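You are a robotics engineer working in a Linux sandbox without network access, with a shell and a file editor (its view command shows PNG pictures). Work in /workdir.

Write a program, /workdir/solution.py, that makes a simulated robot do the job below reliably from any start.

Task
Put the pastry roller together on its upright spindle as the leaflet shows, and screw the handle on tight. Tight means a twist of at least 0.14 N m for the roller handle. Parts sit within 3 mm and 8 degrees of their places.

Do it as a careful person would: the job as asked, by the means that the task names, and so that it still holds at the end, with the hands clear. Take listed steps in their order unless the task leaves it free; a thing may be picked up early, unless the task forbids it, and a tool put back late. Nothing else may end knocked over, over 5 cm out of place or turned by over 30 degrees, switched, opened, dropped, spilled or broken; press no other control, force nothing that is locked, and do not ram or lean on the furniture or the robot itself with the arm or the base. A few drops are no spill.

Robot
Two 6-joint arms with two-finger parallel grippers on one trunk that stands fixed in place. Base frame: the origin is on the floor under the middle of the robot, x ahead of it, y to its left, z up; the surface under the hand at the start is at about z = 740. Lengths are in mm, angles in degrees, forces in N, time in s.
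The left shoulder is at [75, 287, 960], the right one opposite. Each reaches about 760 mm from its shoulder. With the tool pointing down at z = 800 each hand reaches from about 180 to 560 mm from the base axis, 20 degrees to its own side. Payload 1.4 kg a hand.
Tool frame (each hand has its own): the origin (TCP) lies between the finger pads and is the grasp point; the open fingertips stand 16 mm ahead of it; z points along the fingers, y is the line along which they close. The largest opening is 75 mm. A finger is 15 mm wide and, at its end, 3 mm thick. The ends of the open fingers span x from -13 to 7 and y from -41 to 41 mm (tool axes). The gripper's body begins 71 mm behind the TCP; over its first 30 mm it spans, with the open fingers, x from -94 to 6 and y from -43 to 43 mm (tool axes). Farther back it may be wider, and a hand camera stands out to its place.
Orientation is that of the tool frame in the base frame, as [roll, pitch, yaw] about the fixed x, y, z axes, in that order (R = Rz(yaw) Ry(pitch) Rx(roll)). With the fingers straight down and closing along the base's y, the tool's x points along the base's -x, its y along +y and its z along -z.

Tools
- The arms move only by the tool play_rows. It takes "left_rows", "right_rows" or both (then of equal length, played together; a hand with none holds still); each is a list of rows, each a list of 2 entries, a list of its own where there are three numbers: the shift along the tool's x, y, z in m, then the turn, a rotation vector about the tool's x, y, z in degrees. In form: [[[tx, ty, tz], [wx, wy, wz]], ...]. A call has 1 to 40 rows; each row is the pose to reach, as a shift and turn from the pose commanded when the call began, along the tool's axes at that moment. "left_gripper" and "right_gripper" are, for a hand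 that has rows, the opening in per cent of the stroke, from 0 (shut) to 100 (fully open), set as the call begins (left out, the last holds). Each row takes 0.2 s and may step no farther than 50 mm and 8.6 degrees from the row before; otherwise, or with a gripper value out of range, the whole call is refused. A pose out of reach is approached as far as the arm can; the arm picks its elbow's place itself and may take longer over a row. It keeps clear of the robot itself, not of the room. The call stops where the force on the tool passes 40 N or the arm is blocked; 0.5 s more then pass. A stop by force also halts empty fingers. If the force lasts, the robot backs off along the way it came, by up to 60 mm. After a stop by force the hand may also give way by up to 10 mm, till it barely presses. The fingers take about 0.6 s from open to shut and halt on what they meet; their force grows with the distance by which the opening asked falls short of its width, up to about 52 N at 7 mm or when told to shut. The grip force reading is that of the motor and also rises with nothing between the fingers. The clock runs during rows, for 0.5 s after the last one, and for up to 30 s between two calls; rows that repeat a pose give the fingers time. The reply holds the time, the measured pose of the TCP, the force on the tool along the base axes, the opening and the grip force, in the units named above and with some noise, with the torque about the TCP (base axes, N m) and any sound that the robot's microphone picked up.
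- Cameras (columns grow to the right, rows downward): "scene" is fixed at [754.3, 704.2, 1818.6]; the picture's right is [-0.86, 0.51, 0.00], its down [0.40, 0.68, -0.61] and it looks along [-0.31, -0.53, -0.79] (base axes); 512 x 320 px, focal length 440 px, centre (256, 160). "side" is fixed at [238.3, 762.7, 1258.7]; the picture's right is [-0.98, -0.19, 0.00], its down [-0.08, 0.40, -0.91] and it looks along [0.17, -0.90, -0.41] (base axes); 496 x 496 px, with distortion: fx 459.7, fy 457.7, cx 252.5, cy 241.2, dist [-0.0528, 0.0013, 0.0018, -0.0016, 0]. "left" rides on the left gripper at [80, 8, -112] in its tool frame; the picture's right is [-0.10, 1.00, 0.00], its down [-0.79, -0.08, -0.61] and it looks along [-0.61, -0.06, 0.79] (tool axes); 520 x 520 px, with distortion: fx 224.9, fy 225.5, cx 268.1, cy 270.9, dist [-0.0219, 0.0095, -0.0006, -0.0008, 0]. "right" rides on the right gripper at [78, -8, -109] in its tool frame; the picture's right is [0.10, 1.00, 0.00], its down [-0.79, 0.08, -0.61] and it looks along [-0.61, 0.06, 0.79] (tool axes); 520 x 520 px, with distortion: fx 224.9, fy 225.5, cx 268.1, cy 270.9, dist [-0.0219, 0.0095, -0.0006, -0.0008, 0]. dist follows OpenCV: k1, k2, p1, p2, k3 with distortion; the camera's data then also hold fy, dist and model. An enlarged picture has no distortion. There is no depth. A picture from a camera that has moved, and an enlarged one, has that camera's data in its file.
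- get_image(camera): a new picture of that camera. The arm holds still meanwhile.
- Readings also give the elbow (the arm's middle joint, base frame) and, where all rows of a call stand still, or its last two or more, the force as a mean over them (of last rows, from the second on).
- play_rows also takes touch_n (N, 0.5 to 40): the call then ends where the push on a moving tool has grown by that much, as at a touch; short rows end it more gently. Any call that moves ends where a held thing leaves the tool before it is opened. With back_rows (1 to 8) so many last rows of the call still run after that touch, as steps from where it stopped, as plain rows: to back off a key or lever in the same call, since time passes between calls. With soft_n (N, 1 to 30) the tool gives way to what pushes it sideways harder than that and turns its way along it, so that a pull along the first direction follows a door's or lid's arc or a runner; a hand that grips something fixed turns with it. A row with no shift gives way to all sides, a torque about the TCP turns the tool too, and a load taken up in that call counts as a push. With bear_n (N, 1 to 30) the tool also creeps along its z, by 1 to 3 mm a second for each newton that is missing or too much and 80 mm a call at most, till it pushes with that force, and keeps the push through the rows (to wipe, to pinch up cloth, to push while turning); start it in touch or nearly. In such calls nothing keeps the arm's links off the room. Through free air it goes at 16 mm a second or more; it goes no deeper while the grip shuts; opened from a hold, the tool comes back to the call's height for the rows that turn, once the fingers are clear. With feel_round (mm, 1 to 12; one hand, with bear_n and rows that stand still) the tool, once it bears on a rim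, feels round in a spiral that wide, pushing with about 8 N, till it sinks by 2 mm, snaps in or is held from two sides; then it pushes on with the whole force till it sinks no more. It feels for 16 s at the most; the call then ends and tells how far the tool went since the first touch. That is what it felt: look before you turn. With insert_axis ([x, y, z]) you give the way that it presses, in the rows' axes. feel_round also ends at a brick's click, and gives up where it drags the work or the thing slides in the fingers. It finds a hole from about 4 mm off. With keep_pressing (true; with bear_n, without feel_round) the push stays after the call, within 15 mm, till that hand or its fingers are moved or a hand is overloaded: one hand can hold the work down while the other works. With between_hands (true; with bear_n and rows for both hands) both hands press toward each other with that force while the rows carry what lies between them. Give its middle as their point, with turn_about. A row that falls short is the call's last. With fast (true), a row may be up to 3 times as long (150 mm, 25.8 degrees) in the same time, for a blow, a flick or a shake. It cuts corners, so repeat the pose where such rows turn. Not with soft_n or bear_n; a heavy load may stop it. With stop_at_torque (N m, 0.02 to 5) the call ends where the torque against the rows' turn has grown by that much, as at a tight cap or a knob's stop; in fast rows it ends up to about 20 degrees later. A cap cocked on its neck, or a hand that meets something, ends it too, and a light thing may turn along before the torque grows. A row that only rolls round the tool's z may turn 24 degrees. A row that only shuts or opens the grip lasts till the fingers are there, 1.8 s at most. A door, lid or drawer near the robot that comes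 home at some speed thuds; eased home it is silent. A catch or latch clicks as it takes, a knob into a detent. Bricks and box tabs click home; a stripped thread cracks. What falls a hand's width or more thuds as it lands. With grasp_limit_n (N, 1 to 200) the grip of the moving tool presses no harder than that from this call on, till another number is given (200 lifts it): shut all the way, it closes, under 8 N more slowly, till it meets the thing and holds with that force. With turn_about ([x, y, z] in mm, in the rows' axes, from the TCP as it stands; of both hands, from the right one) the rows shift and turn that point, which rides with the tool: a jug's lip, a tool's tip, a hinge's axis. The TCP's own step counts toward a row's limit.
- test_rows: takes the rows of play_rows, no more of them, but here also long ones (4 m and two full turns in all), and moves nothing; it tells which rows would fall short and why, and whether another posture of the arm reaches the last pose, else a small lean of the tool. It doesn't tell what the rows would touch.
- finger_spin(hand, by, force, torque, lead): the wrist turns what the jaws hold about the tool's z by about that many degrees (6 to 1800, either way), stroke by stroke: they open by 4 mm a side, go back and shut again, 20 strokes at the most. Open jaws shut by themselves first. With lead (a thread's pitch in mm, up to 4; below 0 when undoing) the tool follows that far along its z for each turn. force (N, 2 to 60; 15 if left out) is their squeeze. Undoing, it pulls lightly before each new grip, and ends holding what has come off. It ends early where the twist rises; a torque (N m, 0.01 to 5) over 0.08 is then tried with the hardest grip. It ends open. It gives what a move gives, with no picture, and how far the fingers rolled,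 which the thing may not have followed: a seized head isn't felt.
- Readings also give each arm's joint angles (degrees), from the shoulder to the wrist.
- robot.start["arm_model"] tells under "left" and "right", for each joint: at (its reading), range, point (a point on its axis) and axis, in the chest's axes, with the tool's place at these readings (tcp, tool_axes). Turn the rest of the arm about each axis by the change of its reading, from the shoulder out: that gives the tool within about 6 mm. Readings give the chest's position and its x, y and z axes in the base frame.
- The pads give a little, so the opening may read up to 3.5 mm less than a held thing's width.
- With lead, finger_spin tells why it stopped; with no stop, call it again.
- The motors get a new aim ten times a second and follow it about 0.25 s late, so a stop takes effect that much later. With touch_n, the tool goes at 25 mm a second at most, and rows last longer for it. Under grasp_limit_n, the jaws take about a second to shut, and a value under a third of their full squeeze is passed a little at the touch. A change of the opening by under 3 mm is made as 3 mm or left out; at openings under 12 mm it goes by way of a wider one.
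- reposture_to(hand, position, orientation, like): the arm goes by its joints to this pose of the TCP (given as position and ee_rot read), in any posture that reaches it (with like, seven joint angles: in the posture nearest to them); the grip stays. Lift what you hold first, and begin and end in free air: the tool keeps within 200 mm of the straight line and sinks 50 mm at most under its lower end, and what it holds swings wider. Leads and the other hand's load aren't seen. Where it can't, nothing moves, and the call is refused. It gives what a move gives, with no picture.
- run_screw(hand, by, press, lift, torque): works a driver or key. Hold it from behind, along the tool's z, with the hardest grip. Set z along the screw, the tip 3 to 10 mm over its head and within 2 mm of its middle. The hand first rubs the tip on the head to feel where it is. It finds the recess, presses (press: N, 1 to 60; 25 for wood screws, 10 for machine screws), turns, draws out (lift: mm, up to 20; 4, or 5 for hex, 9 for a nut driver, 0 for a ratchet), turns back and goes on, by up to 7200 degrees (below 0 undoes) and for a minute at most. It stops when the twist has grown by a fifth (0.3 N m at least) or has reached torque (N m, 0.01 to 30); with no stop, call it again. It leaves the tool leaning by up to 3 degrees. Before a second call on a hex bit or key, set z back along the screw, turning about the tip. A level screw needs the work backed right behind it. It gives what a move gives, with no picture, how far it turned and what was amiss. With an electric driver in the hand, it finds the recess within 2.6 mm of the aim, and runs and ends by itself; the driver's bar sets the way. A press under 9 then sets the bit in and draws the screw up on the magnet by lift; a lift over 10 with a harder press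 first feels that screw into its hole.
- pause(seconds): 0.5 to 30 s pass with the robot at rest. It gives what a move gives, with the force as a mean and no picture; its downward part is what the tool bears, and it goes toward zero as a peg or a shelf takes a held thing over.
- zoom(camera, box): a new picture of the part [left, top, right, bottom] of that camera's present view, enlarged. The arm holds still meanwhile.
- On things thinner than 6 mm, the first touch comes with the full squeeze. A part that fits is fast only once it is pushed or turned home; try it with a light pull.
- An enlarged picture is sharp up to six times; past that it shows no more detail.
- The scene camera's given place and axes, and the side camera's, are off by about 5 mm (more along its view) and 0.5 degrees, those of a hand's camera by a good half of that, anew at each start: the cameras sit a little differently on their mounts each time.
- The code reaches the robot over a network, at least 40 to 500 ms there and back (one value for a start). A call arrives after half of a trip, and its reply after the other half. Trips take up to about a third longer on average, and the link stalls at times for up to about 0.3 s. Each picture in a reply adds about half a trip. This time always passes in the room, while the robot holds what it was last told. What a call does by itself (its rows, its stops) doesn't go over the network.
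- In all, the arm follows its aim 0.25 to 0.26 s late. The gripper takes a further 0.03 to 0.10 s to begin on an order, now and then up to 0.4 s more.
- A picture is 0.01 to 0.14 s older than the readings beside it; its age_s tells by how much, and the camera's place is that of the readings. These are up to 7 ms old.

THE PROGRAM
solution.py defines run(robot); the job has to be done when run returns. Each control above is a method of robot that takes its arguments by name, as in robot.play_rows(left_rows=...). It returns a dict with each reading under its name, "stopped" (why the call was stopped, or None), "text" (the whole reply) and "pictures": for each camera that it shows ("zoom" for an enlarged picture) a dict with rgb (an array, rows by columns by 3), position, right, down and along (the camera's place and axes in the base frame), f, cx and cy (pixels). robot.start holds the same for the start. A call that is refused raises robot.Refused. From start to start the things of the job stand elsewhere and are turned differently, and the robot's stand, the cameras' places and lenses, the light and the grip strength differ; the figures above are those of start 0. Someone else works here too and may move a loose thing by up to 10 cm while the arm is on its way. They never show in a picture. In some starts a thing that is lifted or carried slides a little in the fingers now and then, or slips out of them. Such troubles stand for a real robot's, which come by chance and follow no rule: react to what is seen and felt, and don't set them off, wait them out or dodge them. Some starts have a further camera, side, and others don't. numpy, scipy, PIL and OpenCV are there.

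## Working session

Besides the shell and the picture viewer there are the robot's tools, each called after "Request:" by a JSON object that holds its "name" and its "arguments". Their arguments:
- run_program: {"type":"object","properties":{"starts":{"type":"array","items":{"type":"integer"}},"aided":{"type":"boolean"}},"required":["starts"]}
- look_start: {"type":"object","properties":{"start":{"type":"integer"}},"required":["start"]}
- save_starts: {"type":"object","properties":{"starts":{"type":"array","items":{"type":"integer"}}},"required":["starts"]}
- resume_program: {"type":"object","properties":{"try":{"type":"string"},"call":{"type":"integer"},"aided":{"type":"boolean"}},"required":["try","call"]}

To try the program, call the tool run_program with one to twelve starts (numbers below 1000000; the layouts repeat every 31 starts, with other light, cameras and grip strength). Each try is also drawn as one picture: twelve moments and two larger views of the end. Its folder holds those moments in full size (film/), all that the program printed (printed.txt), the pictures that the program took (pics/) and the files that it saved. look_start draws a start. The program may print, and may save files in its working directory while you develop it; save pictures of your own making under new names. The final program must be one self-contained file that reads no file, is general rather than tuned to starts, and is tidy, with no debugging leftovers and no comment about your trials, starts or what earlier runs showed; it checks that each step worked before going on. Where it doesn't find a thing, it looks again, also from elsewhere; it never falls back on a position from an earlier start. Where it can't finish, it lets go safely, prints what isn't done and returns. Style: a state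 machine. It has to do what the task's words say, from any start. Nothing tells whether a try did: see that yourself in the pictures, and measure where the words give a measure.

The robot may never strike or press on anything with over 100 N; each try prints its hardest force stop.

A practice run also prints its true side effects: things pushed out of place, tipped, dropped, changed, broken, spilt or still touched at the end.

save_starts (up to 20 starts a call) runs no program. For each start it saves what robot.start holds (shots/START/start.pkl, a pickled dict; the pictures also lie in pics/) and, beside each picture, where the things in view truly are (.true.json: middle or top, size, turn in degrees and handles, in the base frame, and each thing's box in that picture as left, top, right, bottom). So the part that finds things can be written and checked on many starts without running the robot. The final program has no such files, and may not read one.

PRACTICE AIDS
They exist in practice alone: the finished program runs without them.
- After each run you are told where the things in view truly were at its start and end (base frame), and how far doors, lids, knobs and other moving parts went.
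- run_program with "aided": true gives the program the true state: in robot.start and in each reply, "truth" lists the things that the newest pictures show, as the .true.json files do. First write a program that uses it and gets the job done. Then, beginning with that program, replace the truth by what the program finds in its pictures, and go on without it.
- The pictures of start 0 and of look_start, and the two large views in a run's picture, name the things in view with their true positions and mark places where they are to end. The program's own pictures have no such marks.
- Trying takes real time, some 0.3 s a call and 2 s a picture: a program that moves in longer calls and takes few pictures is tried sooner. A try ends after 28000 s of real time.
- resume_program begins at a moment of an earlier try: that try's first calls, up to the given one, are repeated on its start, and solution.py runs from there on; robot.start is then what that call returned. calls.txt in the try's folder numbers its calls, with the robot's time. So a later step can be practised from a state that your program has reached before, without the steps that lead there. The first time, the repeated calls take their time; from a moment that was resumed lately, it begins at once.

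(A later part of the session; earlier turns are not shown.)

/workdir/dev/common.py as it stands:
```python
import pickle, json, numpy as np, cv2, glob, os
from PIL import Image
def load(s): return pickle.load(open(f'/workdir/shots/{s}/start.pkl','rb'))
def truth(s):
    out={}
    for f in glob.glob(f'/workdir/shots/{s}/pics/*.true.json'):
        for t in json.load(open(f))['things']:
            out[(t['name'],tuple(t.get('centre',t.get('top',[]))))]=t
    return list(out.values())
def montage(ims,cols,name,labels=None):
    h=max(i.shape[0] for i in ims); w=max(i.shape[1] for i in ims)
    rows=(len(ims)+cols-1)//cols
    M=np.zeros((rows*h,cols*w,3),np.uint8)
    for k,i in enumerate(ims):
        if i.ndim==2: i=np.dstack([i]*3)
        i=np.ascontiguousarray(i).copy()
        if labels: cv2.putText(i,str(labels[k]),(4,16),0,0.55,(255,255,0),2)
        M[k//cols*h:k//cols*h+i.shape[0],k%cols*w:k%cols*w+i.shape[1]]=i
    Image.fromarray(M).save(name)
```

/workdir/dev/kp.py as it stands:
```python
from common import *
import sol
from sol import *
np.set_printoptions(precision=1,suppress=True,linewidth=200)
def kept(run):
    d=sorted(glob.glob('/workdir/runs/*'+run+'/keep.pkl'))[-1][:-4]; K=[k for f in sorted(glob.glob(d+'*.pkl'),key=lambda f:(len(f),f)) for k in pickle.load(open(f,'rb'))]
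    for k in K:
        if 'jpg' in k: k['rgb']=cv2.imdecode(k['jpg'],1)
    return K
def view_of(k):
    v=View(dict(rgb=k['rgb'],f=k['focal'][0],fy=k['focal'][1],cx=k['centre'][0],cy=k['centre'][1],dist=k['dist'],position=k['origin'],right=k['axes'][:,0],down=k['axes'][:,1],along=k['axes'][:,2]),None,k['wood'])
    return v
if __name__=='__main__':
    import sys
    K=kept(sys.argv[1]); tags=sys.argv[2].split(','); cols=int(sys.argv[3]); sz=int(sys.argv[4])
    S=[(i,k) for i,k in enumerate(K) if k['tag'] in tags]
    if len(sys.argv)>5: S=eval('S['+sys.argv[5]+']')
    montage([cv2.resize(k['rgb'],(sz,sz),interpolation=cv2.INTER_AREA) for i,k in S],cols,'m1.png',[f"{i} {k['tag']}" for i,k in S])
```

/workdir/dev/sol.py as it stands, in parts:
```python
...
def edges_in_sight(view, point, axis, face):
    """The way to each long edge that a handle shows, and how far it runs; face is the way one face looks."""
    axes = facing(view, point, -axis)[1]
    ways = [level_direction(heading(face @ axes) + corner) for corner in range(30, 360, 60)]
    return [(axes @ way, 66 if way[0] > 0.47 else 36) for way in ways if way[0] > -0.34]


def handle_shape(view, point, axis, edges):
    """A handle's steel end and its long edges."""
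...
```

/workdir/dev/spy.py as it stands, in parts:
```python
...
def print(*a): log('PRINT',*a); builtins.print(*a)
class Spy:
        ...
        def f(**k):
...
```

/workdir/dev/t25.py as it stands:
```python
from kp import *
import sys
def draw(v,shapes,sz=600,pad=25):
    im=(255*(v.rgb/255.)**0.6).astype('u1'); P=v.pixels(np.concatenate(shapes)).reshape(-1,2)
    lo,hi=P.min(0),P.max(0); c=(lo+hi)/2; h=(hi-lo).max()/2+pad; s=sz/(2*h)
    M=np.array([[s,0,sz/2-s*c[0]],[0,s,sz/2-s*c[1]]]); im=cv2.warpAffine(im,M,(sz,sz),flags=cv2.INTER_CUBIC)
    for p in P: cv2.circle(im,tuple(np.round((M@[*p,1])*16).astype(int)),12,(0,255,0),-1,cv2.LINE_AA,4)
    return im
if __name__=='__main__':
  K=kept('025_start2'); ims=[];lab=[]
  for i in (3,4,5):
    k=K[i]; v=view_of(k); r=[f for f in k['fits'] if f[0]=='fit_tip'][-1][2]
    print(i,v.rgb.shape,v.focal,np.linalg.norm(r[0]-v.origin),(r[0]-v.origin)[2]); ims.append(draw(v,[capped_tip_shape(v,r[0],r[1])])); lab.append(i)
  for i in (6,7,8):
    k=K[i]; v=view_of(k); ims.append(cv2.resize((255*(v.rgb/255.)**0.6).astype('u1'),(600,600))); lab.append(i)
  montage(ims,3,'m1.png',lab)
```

Request:
{"name": "run_program", "arguments": {"starts": [221,29,331,366,357,348,351,354,356,363,364,365], "aided": true}}

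```text
start 221: the program ran to its end; ended at 1216 s after 806 calls; force stops 1, the hardest at 40 N; side effects: none; picture: runs/031_start221/film.png
truly, at the start (base frame, mm): crimping wheel middle [446.0, 52.0, 746.0], turned 66.0 degrees; long spacer middle [560.0, -114.0, 749.0], turned -88.0 degrees; spiked wheel middle [535.0, 223.0, 746.0], turned -15.0 degrees; short spacer middle [530.0, -185.0, 745.0], turned 153.0 degrees; spiked wheel middle [628.0, 276.0, 746.0], turned -167.0 degrees; short spacer middle [623.0, 16.0, 745.0], turned -22.0 degrees; spiked wheel middle [459.0, 186.0, 746.0], turned -6.0 degrees; long spacer middle [350.0, 19.0, 749.0], turned -43.0 degrees; crimping wheel middle [577.0, 135.0, 746.0], turned -162.0 degrees; end collar middle [376.0, 95.0, 744.0], turned -42.0 degrees; roller handle middle [397.0, -167.0, 754.0], turned 33.0 degrees; long card divider middle [492.0, 353.0, 766.0], turned 1.0 degrees; short card divider middle [491.0, 389.0, 766.0], turned 1.0 degrees; short card divider middle [490.0, 425.0, 766.0], turned 1.0 degrees; divider stand middle [491.0, 407.0, 750.0], turned -89.0 degrees; short card divider middle [489.0, 461.0, 766.0], turned 1.0 degrees
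truly, at the end (base frame, mm): crimping wheel middle [540.0, 23.0, 829.0], turned 78.0 degrees; long spacer middle [541.0, 23.0, 917.0], turned -83.0 degrees; spiked wheel middle [541.0, 23.0, 881.0], turned -33.0 degrees; short spacer middle [541.0, 23.0, 870.0], turned 170.0 degrees; spiked wheel middle [541.0, 23.0, 902.0], turned 163.0 degrees; short spacer middle [541.0, 23.0, 891.0], turned -64.0 degrees; spiked wheel middle [541.0, 23.0, 859.0], turned -23.0 degrees; long spacer middle [540.0, 23.0, 844.0], turned -36.0 degrees; crimping wheel middle [541.0, 23.0, 932.0], turned -172.0 degrees; end collar middle [541.0, 23.0, 943.0], turned -31.0 degrees; roller handle middle [540.0, 23.0, 987.0], turned -149.0 degrees; long card divider middle [492.0, 353.0, 766.0], turned 1.0 degrees; short card divider middle [491.0, 389.0, 766.0], turned 1.0 degrees; short card divider middle [490.0, 425.0, 766.0], turned 1.0 degrees; divider stand middle [491.0, 407.0, 750.0], turned -89.0 degrees; short card divider middle [489.0, 461.0, 766.0], turned 1.0 degrees
The roller is assembled and its handle is tight.

start 29: the program ran to its end; ended at 1259 s after 872 calls; force stops 0; side effects: none; picture: runs/031_start29/film.png
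truly, at the start (base frame, mm): crimping wheel middle [224.0, 65.0, 746.0], turned -57.0 degrees; long spacer middle [371.0, -205.0, 749.0], turned 168.0 degrees; spiked wheel middle [301.0, 148.0, 746.0], turned 167.0 degrees; short spacer middle [530.0, -212.0, 745.0], turned -12.0 degrees; spiked wheel middle [458.0, 238.0, 746.0], turned -24.0 degrees; short spacer middle [505.0, 89.0, 745.0], turned 171.0 degrees; spiked wheel middle [274.0, -38.0, 746.0], turned 129.0 degrees; long spacer middle [354.0, -109.0, 749.0], turned -151.0 degrees; crimping wheel middle [196.0, 203.0, 746.0], turned 69.0 degrees; end collar middle [177.0, -168.0, 744.0], turned 162.0 degrees; roller handle middle [295.0, -207.0, 754.0], turned 118.0 degrees; roller spindle middle [375.0, -2.0, 853.0], turned -90.0 degrees; long card divider middle [335.0, 329.0, 766.0], turned 0.0 degrees; short card divider middle [335.0, 365.0, 766.0], turned 0.0 degrees; short card divider middle [335.0, 401.0, 766.0], turned 0.0 degrees; divider stand middle [335.0, 383.0, 750.0], turned -90.0 degrees
truly, at the end (base frame, mm): crimping wheel middle [375.0, -2.0, 829.0], turned -80.0 degrees; long spacer middle [375.0, -2.0, 844.0], turned -167.0 degrees; spiked wheel middle [375.0, -2.0, 902.0], turned 146.0 degrees; short spacer middle [375.0, -2.0, 870.0], turned 19.0 degrees; spiked wheel middle [375.0, -1.0, 881.0], turned -59.0 degrees; short spacer middle [376.0, -2.0, 891.0], turned 151.0 degrees; spiked wheel middle [375.0, -2.0, 859.0], turned 142.0 degrees; long spacer middle [375.0, -2.0, 917.0], turned -125.0 degrees; crimping wheel middle [375.0, -2.0, 932.0], turned 104.0 degrees; end collar middle [375.0, -2.0, 943.0], turned -171.0 degrees; roller handle middle [376.0,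 -2.0, 987.0], turned -136.0 degrees; long card divider middle [335.0, 329.0, 766.0], turned 0.0 degrees; short card divider middle [335.0, 365.0, 766.0], turned 0.0 degrees; short card divider middle [335.0, 401.0, 766.0], turned 0.0 degrees; short card divider middle [335.0, 437.0, 766.0], turned 0.0 degrees; divider stand middle [335.0, 383.0, 750.0], turned -90.0 degrees
Setback: the left arm would fall short of a pose.
Setback: no end collar was found.
The roller is assembled and its handle is tight.

start 331: the program ran to its end; ended at 1142 s after 646 calls; force stops 0; side effects: none; picture: runs/031_start331/film.png
truly, at the start (base frame, mm): crimping wheel middle [428.0, -67.0, 746.0], turned 0.0 degrees; long spacer middle [671.0, -48.0, 749.0], turned -118.0 degrees; spiked wheel middle [374.0, 172.0, 746.0], turned -101.0 degrees; short spacer middle [692.0, -248.0, 745.0], turned -17.0 degrees; spiked wheel middle [406.0, 83.0, 746.0], turned -43.0 degrees; short spacer middle [529.0, -329.0, 745.0], turned 42.0 degrees; spiked wheel middle [545.0, 67.0, 746.0], turned 4.0 degrees; long spacer middle [413.0, 5.0, 749.0], turned 112.0 degrees; crimping wheel middle [449.0, -218.0, 746.0], turned -66.0 degrees; end collar middle [353.0, -252.0, 744.0], turned -133.0 degrees; roller handle middle [605.0, -169.0, 754.0], turned -17.0 degrees; roller spindle middle [534.0, -82.0, 853.0], turned -87.0 degrees; short card divider middle [468.0, 354.0, 766.0], turned 3.0 degrees; short card divider middle [470.0, 318.0, 766.0], turned 3.0 degrees; mooncake tin middle [475.0, 566.0, 761.0], turned -87.0 degrees; short card divider middle [472.0, 282.0, 766.0], turned 3.0 degrees
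truly, at the end (base frame, mm): crimping wheel middle [534.0, -81.0, 932.0], turned -17.0 degrees; long spacer middle [534.0, -81.0, 917.0], turned -153.0 degrees; spiked wheel middle [534.0, -81.0, 881.0], turned -139.0 degrees; short spacer middle [534.0, -81.0, 891.0], turned -4.0 degrees; spiked wheel middle [534.0, -81.0, 859.0], turned -72.0 degrees; short spacer middle [534.0, -81.0, 870.0], turned 62.0 degrees; spiked wheel middle [534.0, -81.0, 902.0], turned -17.0 degrees; long spacer middle [534.0, -81.0, 844.0], turned 115.0 degrees; crimping wheel middle [534.0, -81.0, 829.0], turned -65.0 degrees; end collar middle [534.0, -81.0, 943.0], turned -51.0 degrees; roller handle middle [534.0, -82.0, 987.0], turned -159.0 degrees; short card divider middle [470.0, 318.0, 766.0], turned 3.0 degrees; short card divider middle [468.0, 354.0, 766.0], turned 3.0 degrees; short card divider middle [472.0, 282.0, 766.0], turned 3.0 degrees; long card divider middle [474.0, 246.0, 766.0], turned 3.0 degrees; divider stand middle [471.0, 300.0, 750.0], turned -87.0 degrees
The roller is assembled and its handle is tight.

start 366: the program ran to its end; ended at 1000 s after 646 calls; force stops 0; side effects: none; picture: runs/031_start366/film.png
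truly, at the start (base frame, mm): crimping wheel middle [548.0, 114.0, 746.0], turned 73.0 degrees; long spacer middle [518.0, 9.0, 749.0], turned 149.0 degrees; spiked wheel middle [414.0, 70.0, 746.0], turned -152.0 degrees; short spacer middle [462.0, -187.0, 745.0], turned -38.0 degrees; spiked wheel middle [221.0, 145.0, 746.0], turned -57.0 degrees; short spacer middle [306.0, -300.0, 745.0], turned -15.0 degrees; spiked wheel middle [401.0, 206.0, 746.0], turned 36.0 degrees; long spacer middle [275.0, 79.0, 749.0], turned -93.0 degrees; crimping wheel middle [287.0, -140.0, 746.0], turned 32.0 degrees; end collar middle [246.0, -289.0, 744.0], turned -142.0 degrees; roller handle middle [291.0, -37.0, 754.0], turned -51.0 degrees; roller spindle middle [386.0, -44.0, 853.0], turned -92.0 degrees; long card divider middle [357.0, 288.0, 766.0], turned -2.0 degrees; short card divider middle [358.0, 324.0, 766.0], turned -2.0 degrees; short card divider middle [359.0, 360.0, 766.0], turned -2.0 degrees; divider stand middle [358.0, 342.0, 750.0], turned -92.0 degrees
truly, at the end (base frame, mm): crimping wheel middle [387.0, -44.0, 932.0], turned 54.0 degrees; long spacer middle [387.0, -44.0, 917.0], turned 136.0 degrees; spiked wheel middle [387.0, -44.0, 881.0], turned -172.0 degrees; short spacer middle [387.0, -44.0, 870.0], turned -16.0 degrees; spiked wheel middle [387.0, -44.0, 902.0], turned 172.0 degrees; short spacer middle [387.0, -44.0, 891.0], turned 72.0 degrees; spiked wheel middle [387.0, -44.0, 859.0], turned 20.0 degrees; long spacer middle [387.0, -44.0, 844.0], turned -114.0 degrees; crimping wheel middle [387.0, -44.0, 829.0], turned 49.0 degrees; end collar middle [387.0, -44.0, 943.0], turned -19.0 degrees; roller handle middle [387.0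, -44.0, 987.0], turned 101.0 degrees; short card divider middle [358.0, 324.0, 766.0], turned -2.0 degrees; long card divider middle [357.0, 288.0, 766.0], turned -2.0 degrees; short card divider middle [359.0, 360.0, 766.0], turned -2.0 degrees; short card divider middle [360.0, 396.0, 766.0], turned -2.0 degrees; divider stand middle [358.0, 342.0, 750.0], turned -92.0 degrees
The roller is assembled and its handle is tight.

start 357: the program ran to its end; ended at 1393 s after 977 calls; force stops 0; side effects: none; picture: runs/031_start357/film.png
truly, at the start (base frame, mm): crimping wheel middle [414.0, 37.0, 746.0], turned -178.0 degrees; long spacer middle [623.0, -194.0, 749.0], turned -126.0 degrees; spiked wheel middle [364.0, -90.0, 746.0], turned 27.0 degrees; short spacer middle [380.0, -162.0, 745.0], turned 33.0 degrees; spiked wheel middle [478.0, -269.0, 746.0], turned -143.0 degrees; short spacer middle [334.0, -281.0, 745.0], turned -102.0 degrees; spiked wheel middle [340.0, 118.0, 746.0], turned 146.0 degrees; long spacer middle [402.0, -266.0, 749.0], turned 30.0 degrees; crimping wheel middle [523.0, 57.0, 746.0], turned -17.0 degrees; end collar middle [586.0, -128.0, 744.0], turned -63.0 degrees; roller handle middle [530.0, -402.0, 754.0], turned 158.0 degrees; roller spindle middle [476.0, -90.0, 853.0], turned -89.0 degrees; long card divider middle [430.0, 240.0, 766.0], turned 1.0 degrees; short card divider middle [430.0, 276.0, 766.0], turned 1.0 degrees; divider stand middle [429.0, 294.0, 750.0], turned -89.0 degrees; short card divider middle [429.0, 312.0, 766.0], turned 1.0 degrees
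truly, at the end (base frame, mm): crimping wheel middle [475.0, -90.0, 829.0], turned 159.0 degrees; long spacer middle [475.0, -90.0, 917.0], turned -120.0 degrees; spiked wheel middle [475.0, -90.0, 881.0], turned 20.0 degrees; short spacer middle [475.0, -89.0, 870.0], turned 29.0 degrees; spiked wheel middle [475.0, -90.0, 859.0], turned -126.0 degrees; short spacer middle [475.0, -90.0, 891.0], turned -92.0 degrees; spiked wheel middle [475.0, -90.0, 902.0], turned 111.0 degrees; long spacer middle [475.0, -90.0, 844.0], turned 45.0 degrees; crimping wheel middle [475.0, -90.0, 932.0], turned -32.0 degrees; end collar middle [475.0, -90.0, 943.0], turned -60.0 degrees; roller handle middle [476.0, -90.0, 987.0], turned -35.0 degrees; short card divider middle [429.0, 312.0, 766.0], turned 1.0 degrees; short card divider middle [428.0, 348.0, 766.0], turned 1.0 degrees; short card divider middle [430.0, 276.0, 766.0], turned 1.0 degrees; long card divider middle [430.0, 240.0, 766.0], turned 1.0 degrees; divider stand middle [429.0, 294.0, 750.0], turned -89.0 degrees
Setback: the right arm would fall short of a pose.
Setback: the fingers stand 0.0 mm apart and hold no roller handle.
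Setback: the fingers stand 0.0 mm apart and hold no roller handle.
Setback: the handle is not on its thread.
The roller is assembled and its handle is tight.

start 348: the program ran to its end; ended at 1003 s after 664 calls; force stops 0; side effects: none; picture: runs/031_start348/film.png
truly, at the start (base frame, mm): crimping wheel middle [334.0, 170.0, 746.0], turned 170.0 degrees; long spacer middle [632.0, -257.0, 749.0], turned 99.0 degrees; spiked wheel middle [422.0, 213.0, 746.0], turned 170.0 degrees; short spacer middle [295.0, 18.0, 745.0], turned -179.0 degrees; spiked wheel middle [564.0, 235.0, 746.0], turned -2.0 degrees; short spacer middle [489.0, -257.0, 745.0], turned 54.0 degrees; spiked wheel middle [442.0, 310.0, 746.0], turned -1.0 degrees; long spacer middle [465.0, -175.0, 749.0], turned 130.0 degrees; crimping wheel middle [368.0, -19.0, 746.0], turned 111.0 degrees; end collar middle [400.0, -120.0, 744.0], turned 40.0 degrees; roller handle middle [546.0, -50.0, 754.0], turned -88.0 degrees; long card divider middle [427.0, 382.0, 766.0], turned 0.0 degrees; short card divider middle [427.0, 418.0, 766.0], turned 0.0 degrees; roller spindle middle [468.0, 51.0, 853.0], turned -90.0 degrees; short card divider middle [427.0, 454.0, 766.0], turned 0.0 degrees; divider stand middle [427.0, 436.0, 750.0], turned -90.0 degrees
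truly, at the end (base frame, mm): crimping wheel middle [467.0, 51.0, 932.0], turned 157.0 degrees; long spacer middle [468.0, 51.0, 917.0], turned 132.0 degrees; spiked wheel middle [468.0, 51.0, 859.0], turned 147.0 degrees; short spacer middle [468.0, 51.0, 870.0], turned -155.0 degrees; spiked wheel middle [468.0, 51.0, 881.0], turned -30.0 degrees; short spacer middle [468.0, 51.0, 891.0], turned 83.0 degrees; spiked wheel middle [468.0, 51.0, 902.0], turned -100.0 degrees; long spacer middle [468.0, 51.0, 844.0], turned 143.0 degrees; crimping wheel middle [468.0, 51.0, 829.0], turned 121.0 degrees; end collar middle [468.0, 51.0, 943.0], turned 51.0 degrees; roller handle middle [468.0, 51.0, 987.0], turned -127.0 degrees; long card divider middle [427.0, 382.0, 766.0], turned 0.0 degrees; short card divider middle [427.0, 418.0, 766.0], turned 0.0 degrees; short card divider middle [427.0, 454.0, 766.0], turned 0.0 degrees; divider stand middle [427.0, 436.0, 750.0], turned -90.0 degrees; short card divider middle [427.0, 490.0, 766.0], turned 0.0 degrees
The roller is assembled and its handle is tight.

start 351: the program ran to its end; ended at 1080 s after 695 calls; force stops 0; side effects: none; picture: runs/031_start351/film.png
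truly, at the start (base frame, mm): crimping wheel middle [373.0, 35.0, 746.0], turned -29.0 degrees; long spacer middle [422.0, -281.0, 749.0], turned -105.0 degrees; spiked wheel middle [383.0, 141.0, 746.0], turned -138.0 degrees; short spacer middle [601.0, -104.0, 745.0], turned -21.0 degrees; spiked wheel middle [579.0, 172.0, 746.0], turned 138.0 degrees; short spacer middle [515.0, 130.0, 745.0], turned 11.0 degrees; spiked wheel middle [260.0, -85.0, 746.0], turned 4.0 degrees; long spacer middle [445.0, -184.0, 749.0], turned -147.0 degrees; crimping wheel middle [343.0, -112.0, 746.0], turned -9.0 degrees; end collar middle [283.0, -167.0, 744.0], turned 22.0 degrees; roller handle middle [533.0, -165.0, 754.0], turned 16.0 degrees; roller spindle middle [443.0, -68.0, 853.0], turned -88.0 degrees; long card divider middle [389.0, 261.0, 766.0], turned 2.0 degrees; short card divider middle [387.0, 297.0, 766.0], turned 2.0 degrees; divider stand middle [386.0, 315.0, 750.0], turned -88.0 degrees; short card divider middle [386.0, 333.0, 766.0], turned 2.0 degrees
truly, at the end (base frame, mm): crimping wheel middle [443.0, -68.0, 932.0], turned -59.0 degrees; long spacer middle [443.0, -68.0, 917.0], turned -77.0 degrees; spiked wheel middle [443.0, -68.0, 859.0], turned -170.0 degrees; short spacer middle [443.0, -68.0, 891.0], turned -10.0 degrees; spiked wheel middle [443.0, -68.0, 881.0], turned 102.0 degrees; short spacer middle [443.0, -68.0, 870.0], turned -17.0 degrees; spiked wheel middle [443.0, -68.0, 902.0], turned 98.0 degrees; long spacer middle [443.0, -68.0, 844.0], turned -136.0 degrees; crimping wheel middle [443.0, -68.0, 829.0], turned -25.0 degrees; end collar middle [443.0, -68.0, 943.0], turned -5.0 degrees; roller handle middle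 [443.0, -68.0, 987.0], turned -152.0 degrees; short card divider middle [386.0, 333.0, 766.0], turned 2.0 degrees; short card divider middle [387.0, 297.0, 766.0], turned 2.0 degrees; short card divider middle [384.0, 369.0, 766.0], turned 2.0 degrees; long card divider middle [389.0, 261.0, 766.0], turned 2.0 degrees; divider stand middle [386.0, 315.0, 750.0], turned -88.0 degrees
Setback: the spiked wheel does not show where it was seen.
The roller is assembled and its handle is tight.

start 354: the program ran to its end; ended at 1041 s after 698 calls; force stops 0; side effects: none; picture: runs/031_start354/film.png
truly, at the start (base frame, mm): crimping wheel middle [405.0, 84.0, 746.0], turned -155.0 degrees; long spacer middle [248.0, -151.0, 749.0], turned -112.0 degrees; spiked wheel middle [252.0, 34.0, 746.0], turned 51.0 degrees; short spacer middle [506.0, -241.0, 745.0], turned -46.0 degrees; spiked wheel middle [524.0, -142.0, 746.0], turned -35.0 degrees; short spacer middle [501.0, -61.0, 745.0], turned -152.0 degrees; spiked wheel middle [324.0, -188.0, 746.0], turned -8.0 degrees; long spacer middle [236.0, -255.0, 749.0], turned 13.0 degrees; crimping wheel middle [326.0, -281.0, 746.0], turned 37.0 degrees; end collar middle [449.0, -444.0, 744.0], turned -87.0 degrees; roller handle middle [461.0, -340.0, 754.0], turned -45.0 degrees; short card divider middle [408.0, 287.0, 766.0], turned -4.0 degrees; short card divider middle [405.0, 251.0, 766.0], turned -4.0 degrees; short card divider middle [410.0, 323.0, 766.0], turned -4.0 degrees; long card divider middle [403.0, 216.0, 766.0], turned -4.0 degrees; divider stand middle [407.0, 269.0, 750.0], turned -94.0 degrees
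truly, at the end (base frame, mm): crimping wheel middle [420.0, -117.0, 829.0], turned -178.0 degrees; long spacer middle [419.0, -117.0, 844.0], turned -149.0 degrees; spiked wheel middle [419.0, -118.0, 902.0], turned -13.0 degrees; short spacer middle [419.0, -118.0, 870.0], turned -29.0 degrees; spiked wheel middle [419.0, -118.0, 859.0], turned -29.0 degrees; short spacer middle [419.0, -118.0, 891.0], turned -127.0 degrees; spiked wheel middle [419.0, -118.0, 881.0], turned -3.0 degrees; long spacer middle [419.0, -117.0, 917.0], turned 131.0 degrees; crimping wheel middle [419.0, -117.0, 932.0], turned 37.0 degrees; end collar middle [419.0, -117.0, 943.0], turned -40.0 degrees; roller handle middle [420.0, -117.0, 987.0], turned -151.0 degrees; short card divider middle [408.0, 287.0, 766.0], turned -4.0 degrees; short card divider middle [410.0, 323.0, 766.0], turned -4.0 degrees; short card divider middle [405.0, 251.0, 766.0], turned -4.0 degrees; long card divider middle [403.0, 216.0, 766.0], turned -4.0 degrees; divider stand middle [407.0, 269.0, 750.0], turned -94.0 degrees
Setback: the short spacer does not show where it was seen.
The roller is assembled and its handle is tight.

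start 356: the program ran to its end; ended at 912 s after 619 calls; force stops 0; side effects: none; picture: runs/031_start356/film.png
truly, at the start (base frame, mm): crimping wheel middle [264.0, -61.0, 746.0], turned 124.0 degrees; long spacer middle [317.0, -170.0, 749.0], turned -97.0 degrees; spiked wheel middle [256.0, 36.0, 746.0], turned -24.0 degrees; short spacer middle [449.0, -156.0, 745.0], turned 167.0 degrees; spiked wheel middle [456.0, -63.0, 746.0], turned -97.0 degrees; short spacer middle [526.0, 104.0, 745.0], turned -175.0 degrees; spiked wheel middle [262.0, 250.0, 746.0], turned 46.0 degrees; long spacer middle [445.0, -240.0, 749.0], turned -78.0 degrees; crimping wheel middle [293.0, 147.0, 746.0], turned 55.0 degrees; end collar middle [543.0, -90.0, 744.0], turned -163.0 degrees; roller handle middle [541.0, 14.0, 754.0], turned -58.0 degrees; roller spindle middle [402.0, 44.0, 853.0], turned -84.0 degrees; long card divider middle [325.0, 368.0, 766.0], turned 6.0 degrees; short card divider middle [321.0, 404.0, 766.0], turned 6.0 degrees; divider stand middle [319.0, 422.0, 750.0], turned -84.0 degrees; short card divider middle [317.0, 440.0, 766.0], turned 6.0 degrees
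truly, at the end (base frame, mm): crimping wheel middle [402.0, 44.0, 829.0], turned 144.0 degrees; long spacer middle [402.0, 44.0, 917.0], turned -77.0 degrees; spiked wheel middle [402.0, 44.0, 881.0], turned -71.0 degrees; short spacer middle [402.0, 44.0, 870.0], turned -174.0 degrees; spiked wheel middle [402.0, 44.0, 859.0], turned -87.0 degrees; short spacer middle [402.0, 44.0, 891.0], turned 162.0 degrees; spiked wheel middle [402.0, 44.0, 902.0], turned 19.0 degrees; long spacer middle [402.0, 44.0, 844.0], turned -56.0 degrees; crimping wheel middle [402.0, 44.0, 932.0], turned 33.0 degrees; end collar middle [402.0, 44.0, 943.0], turned -142.0 degrees; roller handle middle [402.0, 44.0, 987.0], turned -166.0 degrees; long card divider middle [325.0, 368.0, 766.0], turned 6.0 degrees; short card divider middle [321.0, 404.0, 766.0], turned 6.0 degrees; short card divider middle [317.0, 440.0, 766.0], turned 6.0 degrees; divider stand middle [319.0, 422.0, 750.0], turned -84.0 degrees; short card divider middle [313.0, 475.0, 766.0], turned 6.0 degrees
The roller is assembled and its handle is tight.

start 363: the program ran to its end; ended at 1156 s after 668 calls; force stops 0; side effects: none; picture: runs/031_start363/film.png
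truly, at the start (base frame, mm): crimping wheel middle [519.0, -16.0, 746.0], turned -44.0 degrees; long spacer middle [497.0, -172.0, 749.0], turned -130.0 degrees; spiked wheel middle [522.0, 203.0, 746.0], turned 162.0 degrees; short spacer middle [306.0, 69.0, 745.0], turned 119.0 degrees; spiked wheel middle [333.0, 164.0, 746.0], turned -118.0 degrees; short spacer middle [445.0, 184.0, 745.0], turned -111.0 degrees; spiked wheel middle [310.0, 320.0, 746.0], turned 35.0 degrees; long spacer middle [505.0, -108.0, 749.0], turned -33.0 degrees; crimping wheel middle [563.0, 84.0, 746.0], turned -75.0 degrees; end collar middle [377.0, 42.0, 744.0], turned 8.0 degrees; roller handle middle [325.0, -77.0, 754.0], turned 133.0 degrees; roller spindle middle [451.0, 60.0, 853.0], turned -91.0 degrees; long card divider middle [419.0, 392.0, 766.0], turned -1.0 degrees; short card divider middle [419.0, 428.0, 766.0], turned -1.0 degrees; divider stand middle [420.0, 446.0, 750.0], turned -91.0 degrees; short card divider middle [420.0, 464.0, 766.0], turned -1.0 degrees
truly, at the end (base frame, mm): crimping wheel middle [451.0, 61.0, 932.0], turned -48.0 degrees; long spacer middle [451.0, 61.0, 844.0], turned -98.0 degrees; spiked wheel middle [451.0, 61.0, 859.0], turned 137.0 degrees; short spacer middle [451.0, 60.0, 891.0], turned 125.0 degrees; spiked wheel middle [451.0, 61.0, 881.0], turned -131.0 degrees; short spacer middle [451.0, 61.0, 870.0], turned -131.0 degrees; spiked wheel middle [451.0, 61.0, 902.0], turned 38.0 degrees; long spacer middle [451.0, 61.0, 917.0], turned -20.0 degrees; crimping wheel middle [451.0, 61.0, 829.0], turned -88.0 degrees; end collar middle [451.0, 61.0, 943.0], turned -25.0 degrees; roller handle middle [451.0, 61.0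, 987.0], turned -126.0 degrees; long card divider middle [419.0, 392.0, 766.0], turned -1.0 degrees; short card divider middle [419.0, 428.0, 766.0], turned -1.0 degrees; short card divider middle [420.0, 464.0, 766.0], turned -1.0 degrees; divider stand middle [420.0, 446.0, 750.0], turned -91.0 degrees; short card divider middle [421.0, 500.0, 766.0], turned -1.0 degrees
Setback: the crimping wheel does not show where it was seen.
The roller is assembled and its handle is tight.

start 364: the program ran to its end; ended at 1048 s after 616 calls; force stops 0; side effects: none; picture: runs/031_start364/film.png
truly, at the start (base frame, mm): crimping wheel middle [284.0, -152.0, 746.0], turned -120.0 degrees; long spacer middle [458.0, -237.0, 749.0], turned 145.0 degrees; spiked wheel middle [458.0, 226.0, 746.0], turned -3.0 degrees; short spacer middle [544.0, -9.0, 745.0], turned 130.0 degrees; spiked wheel middle [499.0, 126.0, 746.0], turned 156.0 degrees; short spacer middle [361.0, -108.0, 745.0], turned 53.0 degrees; spiked wheel middle [340.0, 289.0, 746.0], turned 45.0 degrees; long spacer middle [237.0, 0.0, 749.0], turned 91.0 degrees; crimping wheel middle [315.0, 15.0, 746.0], turned 68.0 degrees; end collar middle [290.0, -65.0, 744.0], turned 52.0 degrees; roller handle middle [462.0, -148.0, 754.0], turned -69.0 degrees; roller spindle middle [413.0, 33.0, 853.0], turned -86.0 degrees; long card divider middle [352.0, 360.0, 766.0], turned 4.0 degrees; short card divider middle [349.0, 396.0, 766.0], turned 4.0 degrees; divider stand middle [348.0, 414.0, 750.0], turned -86.0 degrees; short card divider middle [347.0, 432.0, 766.0], turned 4.0 degrees
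truly, at the end (base frame, mm): crimping wheel middle [414.0, 33.0, 932.0], turned -96.0 degrees; long spacer middle [414.0, 33.0, 844.0], turned -178.0 degrees; spiked wheel middle [414.0, 33.0, 859.0], turned -36.0 degrees; short spacer middle [414.0, 33.0, 891.0], turned 134.0 degrees; spiked wheel middle [413.0, 33.0, 881.0], turned 136.0 degrees; short spacer middle [413.0, 33.0, 870.0], turned 60.0 degrees; spiked wheel middle [414.0, 33.0, 902.0], turned -57.0 degrees; long spacer middle [414.0, 33.0, 917.0], turned 42.0 degrees; crimping wheel middle [414.0, 33.0, 829.0], turned 59.0 degrees; end collar middle [414.0, 33.0, 943.0], turned 68.0 degrees; roller handle middle [414.0, 33.0, 987.0], turned -133.0 degrees; long card divider middle [352.0, 360.0, 766.0], turned 4.0 degrees; short card divider middle [349.0, 396.0, 766.0], turned 4.0 degrees; short card divider middle [347.0, 432.0, 766.0], turned 4.0 degrees; divider stand middle [348.0, 414.0, 750.0], turned -86.0 degrees; short card divider middle [345.0, 468.0, 766.0], turned 4.0 degrees
The roller is assembled and its handle is tight.

start 365: the program ran to its end; ended at 1137 s after 719 calls; force stops 0; side effects: none; picture: runs/031_start365/film.png
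truly, at the start (base frame, mm): crimping wheel middle [495.0, -36.0, 746.0], turned -168.0 degrees; long spacer middle [468.0, -201.0, 749.0], turned -99.0 degrees; spiked wheel middle [327.0, -6.0, 746.0], turned -6.0 degrees; short spacer middle [554.0, -59.0, 745.0], turned -93.0 degrees; spiked wheel middle [505.0, -137.0, 746.0], turned -9.0 degrees; short spacer middle [510.0, 134.0, 745.0], turned 15.0 degrees; spiked wheel middle [335.0, 304.0, 746.0], turned -132.0 degrees; long spacer middle [614.0, -3.0, 749.0], turned 126.0 degrees; crimping wheel middle [415.0, -72.0, 746.0], turned 91.0 degrees; end collar middle [572.0, 68.0, 744.0], turned 101.0 degrees; roller handle middle [659.0, -140.0, 754.0], turned -52.0 degrees; roller spindle middle [459.0, 66.0, 853.0], turned -85.0 degrees; long card divider middle [388.0, 392.0, 766.0], turned 5.0 degrees; short card divider middle [385.0, 427.0, 766.0], turned 5.0 degrees; divider stand middle [383.0, 445.0, 750.0], turned -85.0 degrees; short card divider middle [381.0, 463.0, 766.0], turned 5.0 degrees
truly, at the end (base frame, mm): crimping wheel middle [459.0, 66.0, 932.0], turned -168.0 degrees; long spacer middle [460.0, 66.0, 844.0], turned -109.0 degrees; spiked wheel middle [459.0, 66.0, 859.0], turned 4.0 degrees; short spacer middle [459.0, 66.0, 870.0], turned -102.0 degrees; spiked wheel middle [459.0, 66.0, 902.0], turned 8.0 degrees; short spacer middle [460.0, 66.0, 891.0], turned -43.0 degrees; spiked wheel middle [460.0, 66.0, 881.0], turned -162.0 degrees; long spacer middle [459.0, 66.0, 917.0], turned 135.0 degrees; crimping wheel middle [460.0, 66.0, 829.0], turned 104.0 degrees; end collar middle [459.0, 66.0, 943.0], turned 93.0 degrees; roller handle middle [460.0, 66.0, 987.0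], turned -141.0 degrees; long card divider middle [388.0, 392.0, 766.0], turned 5.0 degrees; short card divider middle [385.0, 427.0, 766.0], turned 5.0 degrees; short card divider middle [381.0, 463.0, 766.0], turned 5.0 degrees; divider stand middle [383.0, 445.0, 750.0], turned -85.0 degrees; short card divider middle [378.0, 499.0, 766.0], turned 5.0 degrees
Setback: the right arm would fall short of a pose.
Setback: the right arm would fall short of a pose.
The roller is assembled and its handle is tight.
```

```bash
cd /workdir; for s in 221 29 357 365; do echo == $s; grep -n -B4 "Setback\|STOP" runs/031_start$s/log.txt | grep -v "^--" | cut -c1-175 | head -34; done
```

```text
== 221
112-take call 228 t 337
113-    settle 2 [2.5 5.5 2.5]
114-    nudge 4 0.9
115-    fit_part #39 moved [ 0.3  1.3 -0.3] axis [ 0.6 -0.  57.3] s 0.72
116:    STOP 238 stopped in row 1 (left hand): the force on the tool passed its limit at 40 N (the readings are from after the stop); the commanded pose is now the measured on
== 29
17-    settle 2 [-1.2  1.4 -0.3]
18-    nudge 2 1.1
19-    fit_part #18 moved [ 6.9 -2.  -0. ] axis [ 3.3  0.9 57.2] s 0.76
20-    TEST 79 left hand would fall short: row 11 (row 11: the arm would meet the robot's body; short by 7.0 mm and 0.0 degrees; another posture of the arm reaches t
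21:PRINT Setback: the left arm would fall short of a pose.
253-    TEXT 518 left hand out of reach, approached as far as the arm can: row 1 (row 1: the arm can't take that pose from this posture; short by 0.0 mm and 3.0 degrees)
254-inspect call 520 t 733
255-    fit_part #87 moved [ 1.   0.9 -1.5] axis [ 0.4 -0.2 57.3] s 0.48
256-choose call 521 t 733 end collar
257:PRINT Setback: no end collar was found.
== 357
245-choose call 406 t 604 roller handle
246-   right [ 434.7 -260.4  753. ] yaw -84 lean -10 roll 0 gap 54.0 syaw 27
247-approach call 406 t 604
248-    TEST 408 right hand would fall short: row 39, 40 (row 39: joint 6 at its end (1 is at the shoulder); short by 2.0 mm and 147.0 degrees; another posture of the 
249:PRINT Setback: the right arm would fall short of a pose.
264-take call 457 t 669
265-    settle 2 [0.8 0.3 0.6]
266-    nudge 0 0.9
267-    fit_part #84 moved [-0.7  0.2 -0.9] axis [-56.   11.9   1. ] s 0.57
268:    STOP 465 stopped in row 13 (right hand): the held thing left the tool; the commanded pose is now the measured one
269:PRINT Setback: the fingers stand 0.0 mm apart and hold no roller handle.
390-    TEXT 704 heard: thud, thud
391-regrip call 704 t 954
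392-    joint #124 [ 7.6  2.6 -5.9] gap 10.7 s 0.45 F [-0.3, 0.8, 2.4] [([552.0, -162.0, 753.0], -13.0, 91), ([476.0, -90.0, 853.0], -89.0, 0)]
393-    joint #125 [ 5.3 20.4 -7.2] gap 12.3 s 0.6 F [-5.4, 2.4, -1.2] [([552.0, -162.0, 753.0], -13.0, 91), ([476.0, -90.0, 853.0], -89.0, 0)]
394:PRINT Setback: the fingers stand 0.0 mm apart and hold no roller handle.
395-recover call 713 t 970
396-revisit call 718 t 979
397-    joint #126 [ 5.7 -4.8 -5.7] gap 10.2 s 0.47 F [0.3, -0.7, 2.6] [([552.0, -162.0, 753.0], -13.0, 91), ([476.0, -90.0, 853.0], -89.0, 0)]
398:PRINT Setback: the handle is not on its thread.
== 365
270-    fit_part #74 moved [-2.8 -1.3 -1.6] axis [40.2 40.8  2.5] s 0.66
271-   hold [-3.6 -0.  12.6] gap 28.2
272-lay_aside call 460 t 702
273-    TEST 461 right hand would fall short: row 30, 31, 32, 33, 34, 35, 36, 37, 38, 39, 40 (row 30: joint 6 at its end (1 is at the shoulder); short by 4.0 mm and 16
274:PRINT Setback: the right arm would fall short of a pose.
277-choose call 468 t 725 roller handle
278-   right [ 435.8 -199.8  753. ] yaw 75 lean -10 roll 0 gap 54.0 syaw 43
279-approach call 468 t 725
280-    TEST 472 right hand would fall short: row 35, 36, 37 (row 35: joint 4 at its end (1 is at the shoulder); short by 6.0 mm and 294.0 degrees; another posture of 
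281:PRINT Setback: the right arm would fall short of a pose.
```

```bash
cd /workdir && for s in 351 354 363; do echo == $s; grep -v fit_part runs/031_start$s/log.txt | grep -n -B4 -A5 "Setback" | cut -c1-130; done; for s in 221 29 331 366 357 348 351 354 356 363 364 365; do echo -n "$s "; grep -c "^screw" runs/031_start$s/log.txt | tr '\n' ' '; grep -c "^retry" runs/031_start$s/log.txt | tr '\n' ' '; grep "gaps" runs/031_start$s/log.txt | tail -1 | cut -c1-90 | tr '\n' ' '; grep "joint" runs/031_start$s/log.txt | tail -1 | grep -o "gap [0-9.]*"; done
```

```text
== 351
44-   trim [-1.9 -1.5 -5.7] next take
45-take call 128 t 182
46-    settle 2 [0.3 0.6 3.7]
47-    nudge 0 0.8
48:PRINT Setback: the spiked wheel does not show where it was seen.
49-recover call 133 t 190
50-survey call 135 t 196
51-choose call 172 t 242 spiked wheel
52-   left [468.7 125.3 746. ] yaw -23 lean 35 roll 0 gap 75.0 syaw -44
53-approach call 172 t 242
== 354
102-inspect call 248 t 351
103-choose call 249 t 351 short spacer
104-   right [501.7 -62.3 745. ] yaw -2 lean 25 roll 0 gap 46.0 syaw 27
105-approach call 249 t 351
106:PRINT Setback: the short spacer does not show where it was seen.
107-recover call 255 t 363
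108-survey call 255 t 363
109-choose call 292 t 410 short spacer
110-   right [ 525.9 -158.9  745. ] yaw 17 lean 25 roll 0 gap 46.0 syaw 27
111-approach call 294 t 416
== 363
154-inspect call 320 t 550
155-choose call 321 t 550 crimping wheel
156-   left [518.6 -20.4 746. ] yaw -12 lean 25 roll 0 gap 75.0 syaw -31
157-approach call 323 t 555
158:PRINT Setback: the crimping wheel does not show where it was seen.
159-recover call 328 t 565
160-survey call 328 t 565
161-choose call 368 t 624 crimping wheel
162-   left [582.6  50.5 746. ] yaw -33 lean 25 roll 0 gap 75.0 syaw -31
163-approach call 370 t 630
221 12 3     gaps [28.4, 25.8, 26.8, 28.0] Tz [0.11, 0.21, 0.46, 0.27] grip 11.4 F [-2.4, -8.4, -1. gap 2.4
29 13 0     gaps [27.5, 25.2, 26.0, 27.5] Tz [0.08, 0.28, 0.54, 0.37] grip 17.2 F [2.5, -4.7, 0.6] gap 2.3
331 12 0     gaps [28.8, 25.7, 26.7, 28.8] Tz [0.06, 0.12, 0.34, 0.22] grip 11.2 F [-3.3, -6.7, -0. gap 2.4
366 15 0     gaps [25.8, 28.0, 29.1, 27.4] Tz [0.3, 0.36, 0.12, -0.01] grip 15.2 F [-5.1, 2.2, 1.2] gap 2.2
357 12 6     gaps [28.9, 25.6, 25.8, 27.7] Tz [0.16, 0.06, 0.45, 0.47] grip 21.1 F [-0.9, -6.3, 0.3 gap 2.2
348 13 2     gaps [25.9, 25.9, 27.6, 28.0] Tz [0.11, 0.37, 0.29, 0.21] grip 11.7 F [-0.7, -6.2, 0.8 gap 2.3
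351 12 1     gaps [28.6, 25.8, 26.8, 28.6] Tz [0.05, 0.09, 0.42, 0.23] grip 11.7 F [0.1, -5.9, -0.6 gap 2.4
354 13 1     gaps [27.5, 25.8, 27.7, 28.4] Tz [0.05, 0.21, 0.34, 0.15] grip 10.6 F [1.4, -6.7, -1.1 gap 2.3
356 12 1     gaps [27.2, 28.8, 28.2, 25.2] Tz [0.4, 0.26, 0.07, 0.2] grip 9.8 F [1.6, -4.3, 1.0] gap 2.2
363 12 1     gaps [25.8, 26.9, 28.5, 27.6] Tz [0.13, 0.36, 0.25, 0.06] grip 8.3 F [-0.8, -8.5, -0.2 gap 2.5
364 13 0     gaps [27.4, 25.5, 27.2, 27.7] Tz [0.11, 0.18, 0.33, 0.18] grip 14.5 F [2.6, -6.7, 0.5] gap 2.3
365 12 1     gaps [28.2, 25.5, 26.0, 27.2] Tz [0.16, 0.15, 0.31, 0.24] grip 12.4 F [-3.8, -10.6, -0 gap 2.3
```

```bash
cd /workdir && sed -n 256,270p runs/031_start357/log.txt | cut -c1-150; echo ...; sed -n 286,392p runs/031_start357/log.txt | grep -v "fit_tip\|settle\|fit_part" | cut -c1-170
```

```text
    fit_part #83 moved [-1.4  0.2  0.9] axis [-55.6  13.7  -0.4] s 0.51
    fit_part #83 moved [-0.4  1.   3.4] axis [-56.   11.1  -4.8] s 0.38
    fit_part #83 moved [ 11.5  -6.7 -22.8] axis [-55.7  13.4  -2.7] s 0.34
    fit_part #83 moved [  5.2   9.3 -11.9] axis [-56.3  10.2  -2.1] s 0.25
    fit_part #83 moved [ 0.7 -2.6  5.9] axis [-51.3  25.4  -3.4] s 0.28
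    fit_part #83 moved [  6.3   8.9 -11.6] axis [-57.3   0.1   0.3] s 0.24
    fit_part #83 moved [  2.9  -9.  -19.6] axis [-48.5  30.5  -1.4] s 0.26
   trim [ 0.4 -2.3 -0.2] next take
take call 457 t 669
    settle 2 [0.8 0.3 0.6]
    nudge 0 0.9
    fit_part #84 moved [-0.7  0.2 -0.9] axis [-56.   11.9   1. ] s 0.57
    STOP 465 stopped in row 13 (right hand): the held thing left the tool; the commanded pose is now the measured one
PRINT Setback: the fingers stand 0.0 mm apart and hold no roller handle.
recover call 465 t 685
...
    nudge 2 1.2
   hold [ 4.8 -0.   6.7] gap 29.1
align call 521 t 768
    ERR roller right [-2.3  0.2  9.8] miss [-2.7  0.  18.3] tilt [0.7 0.4]
    nudge 8 0.5
enter call 536 t 788
    ERR roller right [-6.7 -1.9 11.2] miss [-7.1 -0.6  7.7] tilt [-0.1  0.1] close [-0.8  0.9  0.2] [-7.  -0.7  1.5]
    nudge 8 1.5
    joint #102 [ 0.9  1.5 -1.2] gap 16.5 s 0.61 F [-1.6, 0.1, 5.1] [([481.0, -86.0, 992.0], -92.0, 2), ([478.0, -88.0, 853.0], -89.0, 2)]
retry call 550 t 800
align call 552 t 802
    ERR roller right [-1.5 -0.9  9.3] miss [ 8.7  2.4 15.8] tilt [-1.2 -0.4]
    ERR roller right [-1.2  0.   9. ] miss [ 1.3 -0.3 19.5] tilt [ 1.  -0.2]
    nudge 0 0.3
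enter call 558 t 811
    ERR roller right [-7.6 -0.9 11. ] miss [-3.3 -0.7 10.5] tilt [ 0.3 -0.3] close [-0.2 -0.3  0.2] [-6.2 -0.8  2. ]
    nudge 6 0.1
    joint #106 [-1.2 -0.6 -3.6] gap 18.4 s 0.58 F [-1.3, 0.8, 3.6] [([486.0, -83.0, 997.0], -92.0, 6), ([478.0, -89.0, 853.0], -89.0, 2)]
retry call 570 t 823
align call 572 t 825
    ERR roller right [-3.  -0.4  9.1] miss [ 3.7  0.8 17.6] tilt [-0.7  0.2]
    nudge 8 1.7
enter call 583 t 835
    ERR roller right [-6.8 -0.5 11.2] miss [-3.1 -0.1 10.7] tilt [-0.2 -0. ] close [-1.6 -0.3  0.2] [-6.1 -1.   2.1]
    nudge 8 0.8
    joint #109 [ 1.2  0.7 -3.6] gap 18.1 s 0.61 F [-1.2, -0.9, 5.4] [([484.0, -85.0, 996.0], -92.0, 5), ([478.0, -89.0, 853.0], -89.0, 2)]
retry call 597 t 846
align call 599 t 848
    ERR roller right [-2.6 -0.5  9.1] miss [ 4.5  0.6 16.6] tilt [ 0.1 -0.3]
    nudge 6 0.6
enter call 608 t 858
    ERR roller right [-7.2 -1.4 11. ] miss [-2.2 -0.2 10.5] tilt [-0.1 -0.6] close [-1.  -0.3  0.4] [-5.6 -0.6  2.1]
    nudge 6 0.2
    joint #112 [ 0.   0.5 -3.9] gap 18.1 s 0.61 F [-0.9, 0.1, 4.4] [([485.0, -84.0, 996.0], -91.0, 5), ([478.0, -89.0, 853.0], -89.0, 2)]
retry call 620 t 868
align call 622 t 870
    ERR roller right [-2.2  0.1  9.3] miss [ 8.7 -0.6 17.9] tilt [-1.6  0.2]
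    ERR roller right [-2.3 -0.6  9.4] miss [ 1.9  1.  18.9] tilt [1.7 0.3]
    nudge 8 1.3
enter call 636 t 884
    ERR roller right [-6.9 -0.6 11.1] miss [-1.7  1.5 10.6] tilt [ 0.3 -0.5] close [-0.5 -0.   0.1] [-5.3 -0.1  1.6]
    nudge 4 0.2
    joint #116 [-1.2 -0.7 -3.6] gap 18.1 s 0.59 F [-1.9, 0.9, 3.8] [([487.0, -83.0, 996.0], -92.0, 5), ([478.0, -89.0, 853.0], -89.0, 2)]
retry call 646 t 894
align call 648 t 896
    ERR roller right [-1.4 -0.3  9.8] miss [ 1.7  0.2 17.3] tilt [ 0.6 -0. ]
    nudge 6 0.7
enter call 657 t 905
    ERR roller right [-6.9 -0.8 11.2] miss [-7.9 -0.8  7.7] tilt [ 1.5 -0.1] close [-0.2  0.2 -0. ] [-5.9 -0.5  1.6]
    nudge 8 2.1
    joint #119 [ 1.7  1.4 -0.9] gap 16.5 s 0.59 F [-1.5, -0.3, 4.1] [([480.0, -88.0, 992.0], -92.0, 1), ([477.0, -89.0, 853.0], -89.0, 1)]
retry call 671 t 916
align call 673 t 918
    ERR roller right [-1.4 -0.4  8.5] miss [ 6.6  0.6 17. ] tilt [0.9 0.6]
    nudge 8 1.6
enter call 684 t 928
    ERR roller right [-5.5 -0.8  7.2] miss [-0.4 -0.3  7.7] tilt [ 1.1 -0.1] close [ 0.5 -0.2  0.3] [-4.  -0.7 -0.6]
    nudge 4 0.4
    joint #122 [-2.  -0.2  2.3] gap 2.4 s 0.61 F [-1.0, 0.4, 4.5] [([486.0, -84.0, 997.0], -91.0, 7), ([478.0, -89.0, 853.0], -89.0, 2)]
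engage call 694 t 937
    joint #123 [-1.5  1.3  2.3] gap 2.3 s 0.54 F [0.8, -1.3, -3.4] [([486.0, -86.0, 988.0], -152.0, 5), ([474.0, -91.0, 853.0], -89.0, 1)]
    TEXT 704 heard: thud, thud
regrip call 704 t 954
    joint #124 [ 7.6  2.6 -5.9] gap 10.7 s 0.45 F [-0.3, 0.8, 2.4] [([552.0, -162.0, 753.0], -13.0, 91), ([476.0, -90.0, 853.0], -89.0, 0)]
```

```bash
cd /workdir/dev && cat > t73.py <<'E'
from kp import *
from t25 import draw
K=kept('031_start357'); ims=[];lab=[]
idx=[i for i in range(82,102) if K[i].get('fits') and K[i]['fits'][0][0]=='fit_part']
for i in idx:
    k=K[i]; v=view_of(k); F=[f for f in k['fits'] if f[0]=='fit_part']; f=max(F,key=lambda f:f[2][2]); T=[np.array(t['centre']) for t in k['truth'] if t['name']=='roller handle'][0]
    print(i,k['tag'],[round(float(f[2][2]),2) for f in F],'guess-true along axis',round((F[0][1][1]-T)@f[2][1],1),'fit',round((f[2][0]-T)@f[2][1],1))
    ims.append(draw(v,[handle_shape(v,f[2][0],f[2][1],edges_in_sight(v,f[1][1],f[1][2],f[1][4]))],400)); lab.append(f'{i} {k["tag"]}')
for i in (101,122):
    ims.append(cv2.resize((255*(K[i]['rgb']/255.)**0.6).astype('u1'),(400,400))); lab.append(i)
montage(ims[-8:],4,'m1.png',lab[-8:])
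E
python3 t73.py
```

```text
83 approach [0.51, 0.51, 0.38, 0.34, 0.25, 0.28, 0.24, 0.26] guess-true along axis -0.8 fit 0.7
84 take [0.57] guess-true along axis -0.2 fit 0.5
98 approach [0.48, 0.48, 0.44, 0.31, 0.35, 0.32, 0.3, 0.28] guess-true along axis -2.1 fit -9.4
99 take [0.5, 0.5, 0.36, 0.37, 0.31, 0.28, 0.29, 0.25] guess-true along axis -5.0 fit -5.0
100 align [0.67] guess-true along axis -13.4 fit -13.1
```

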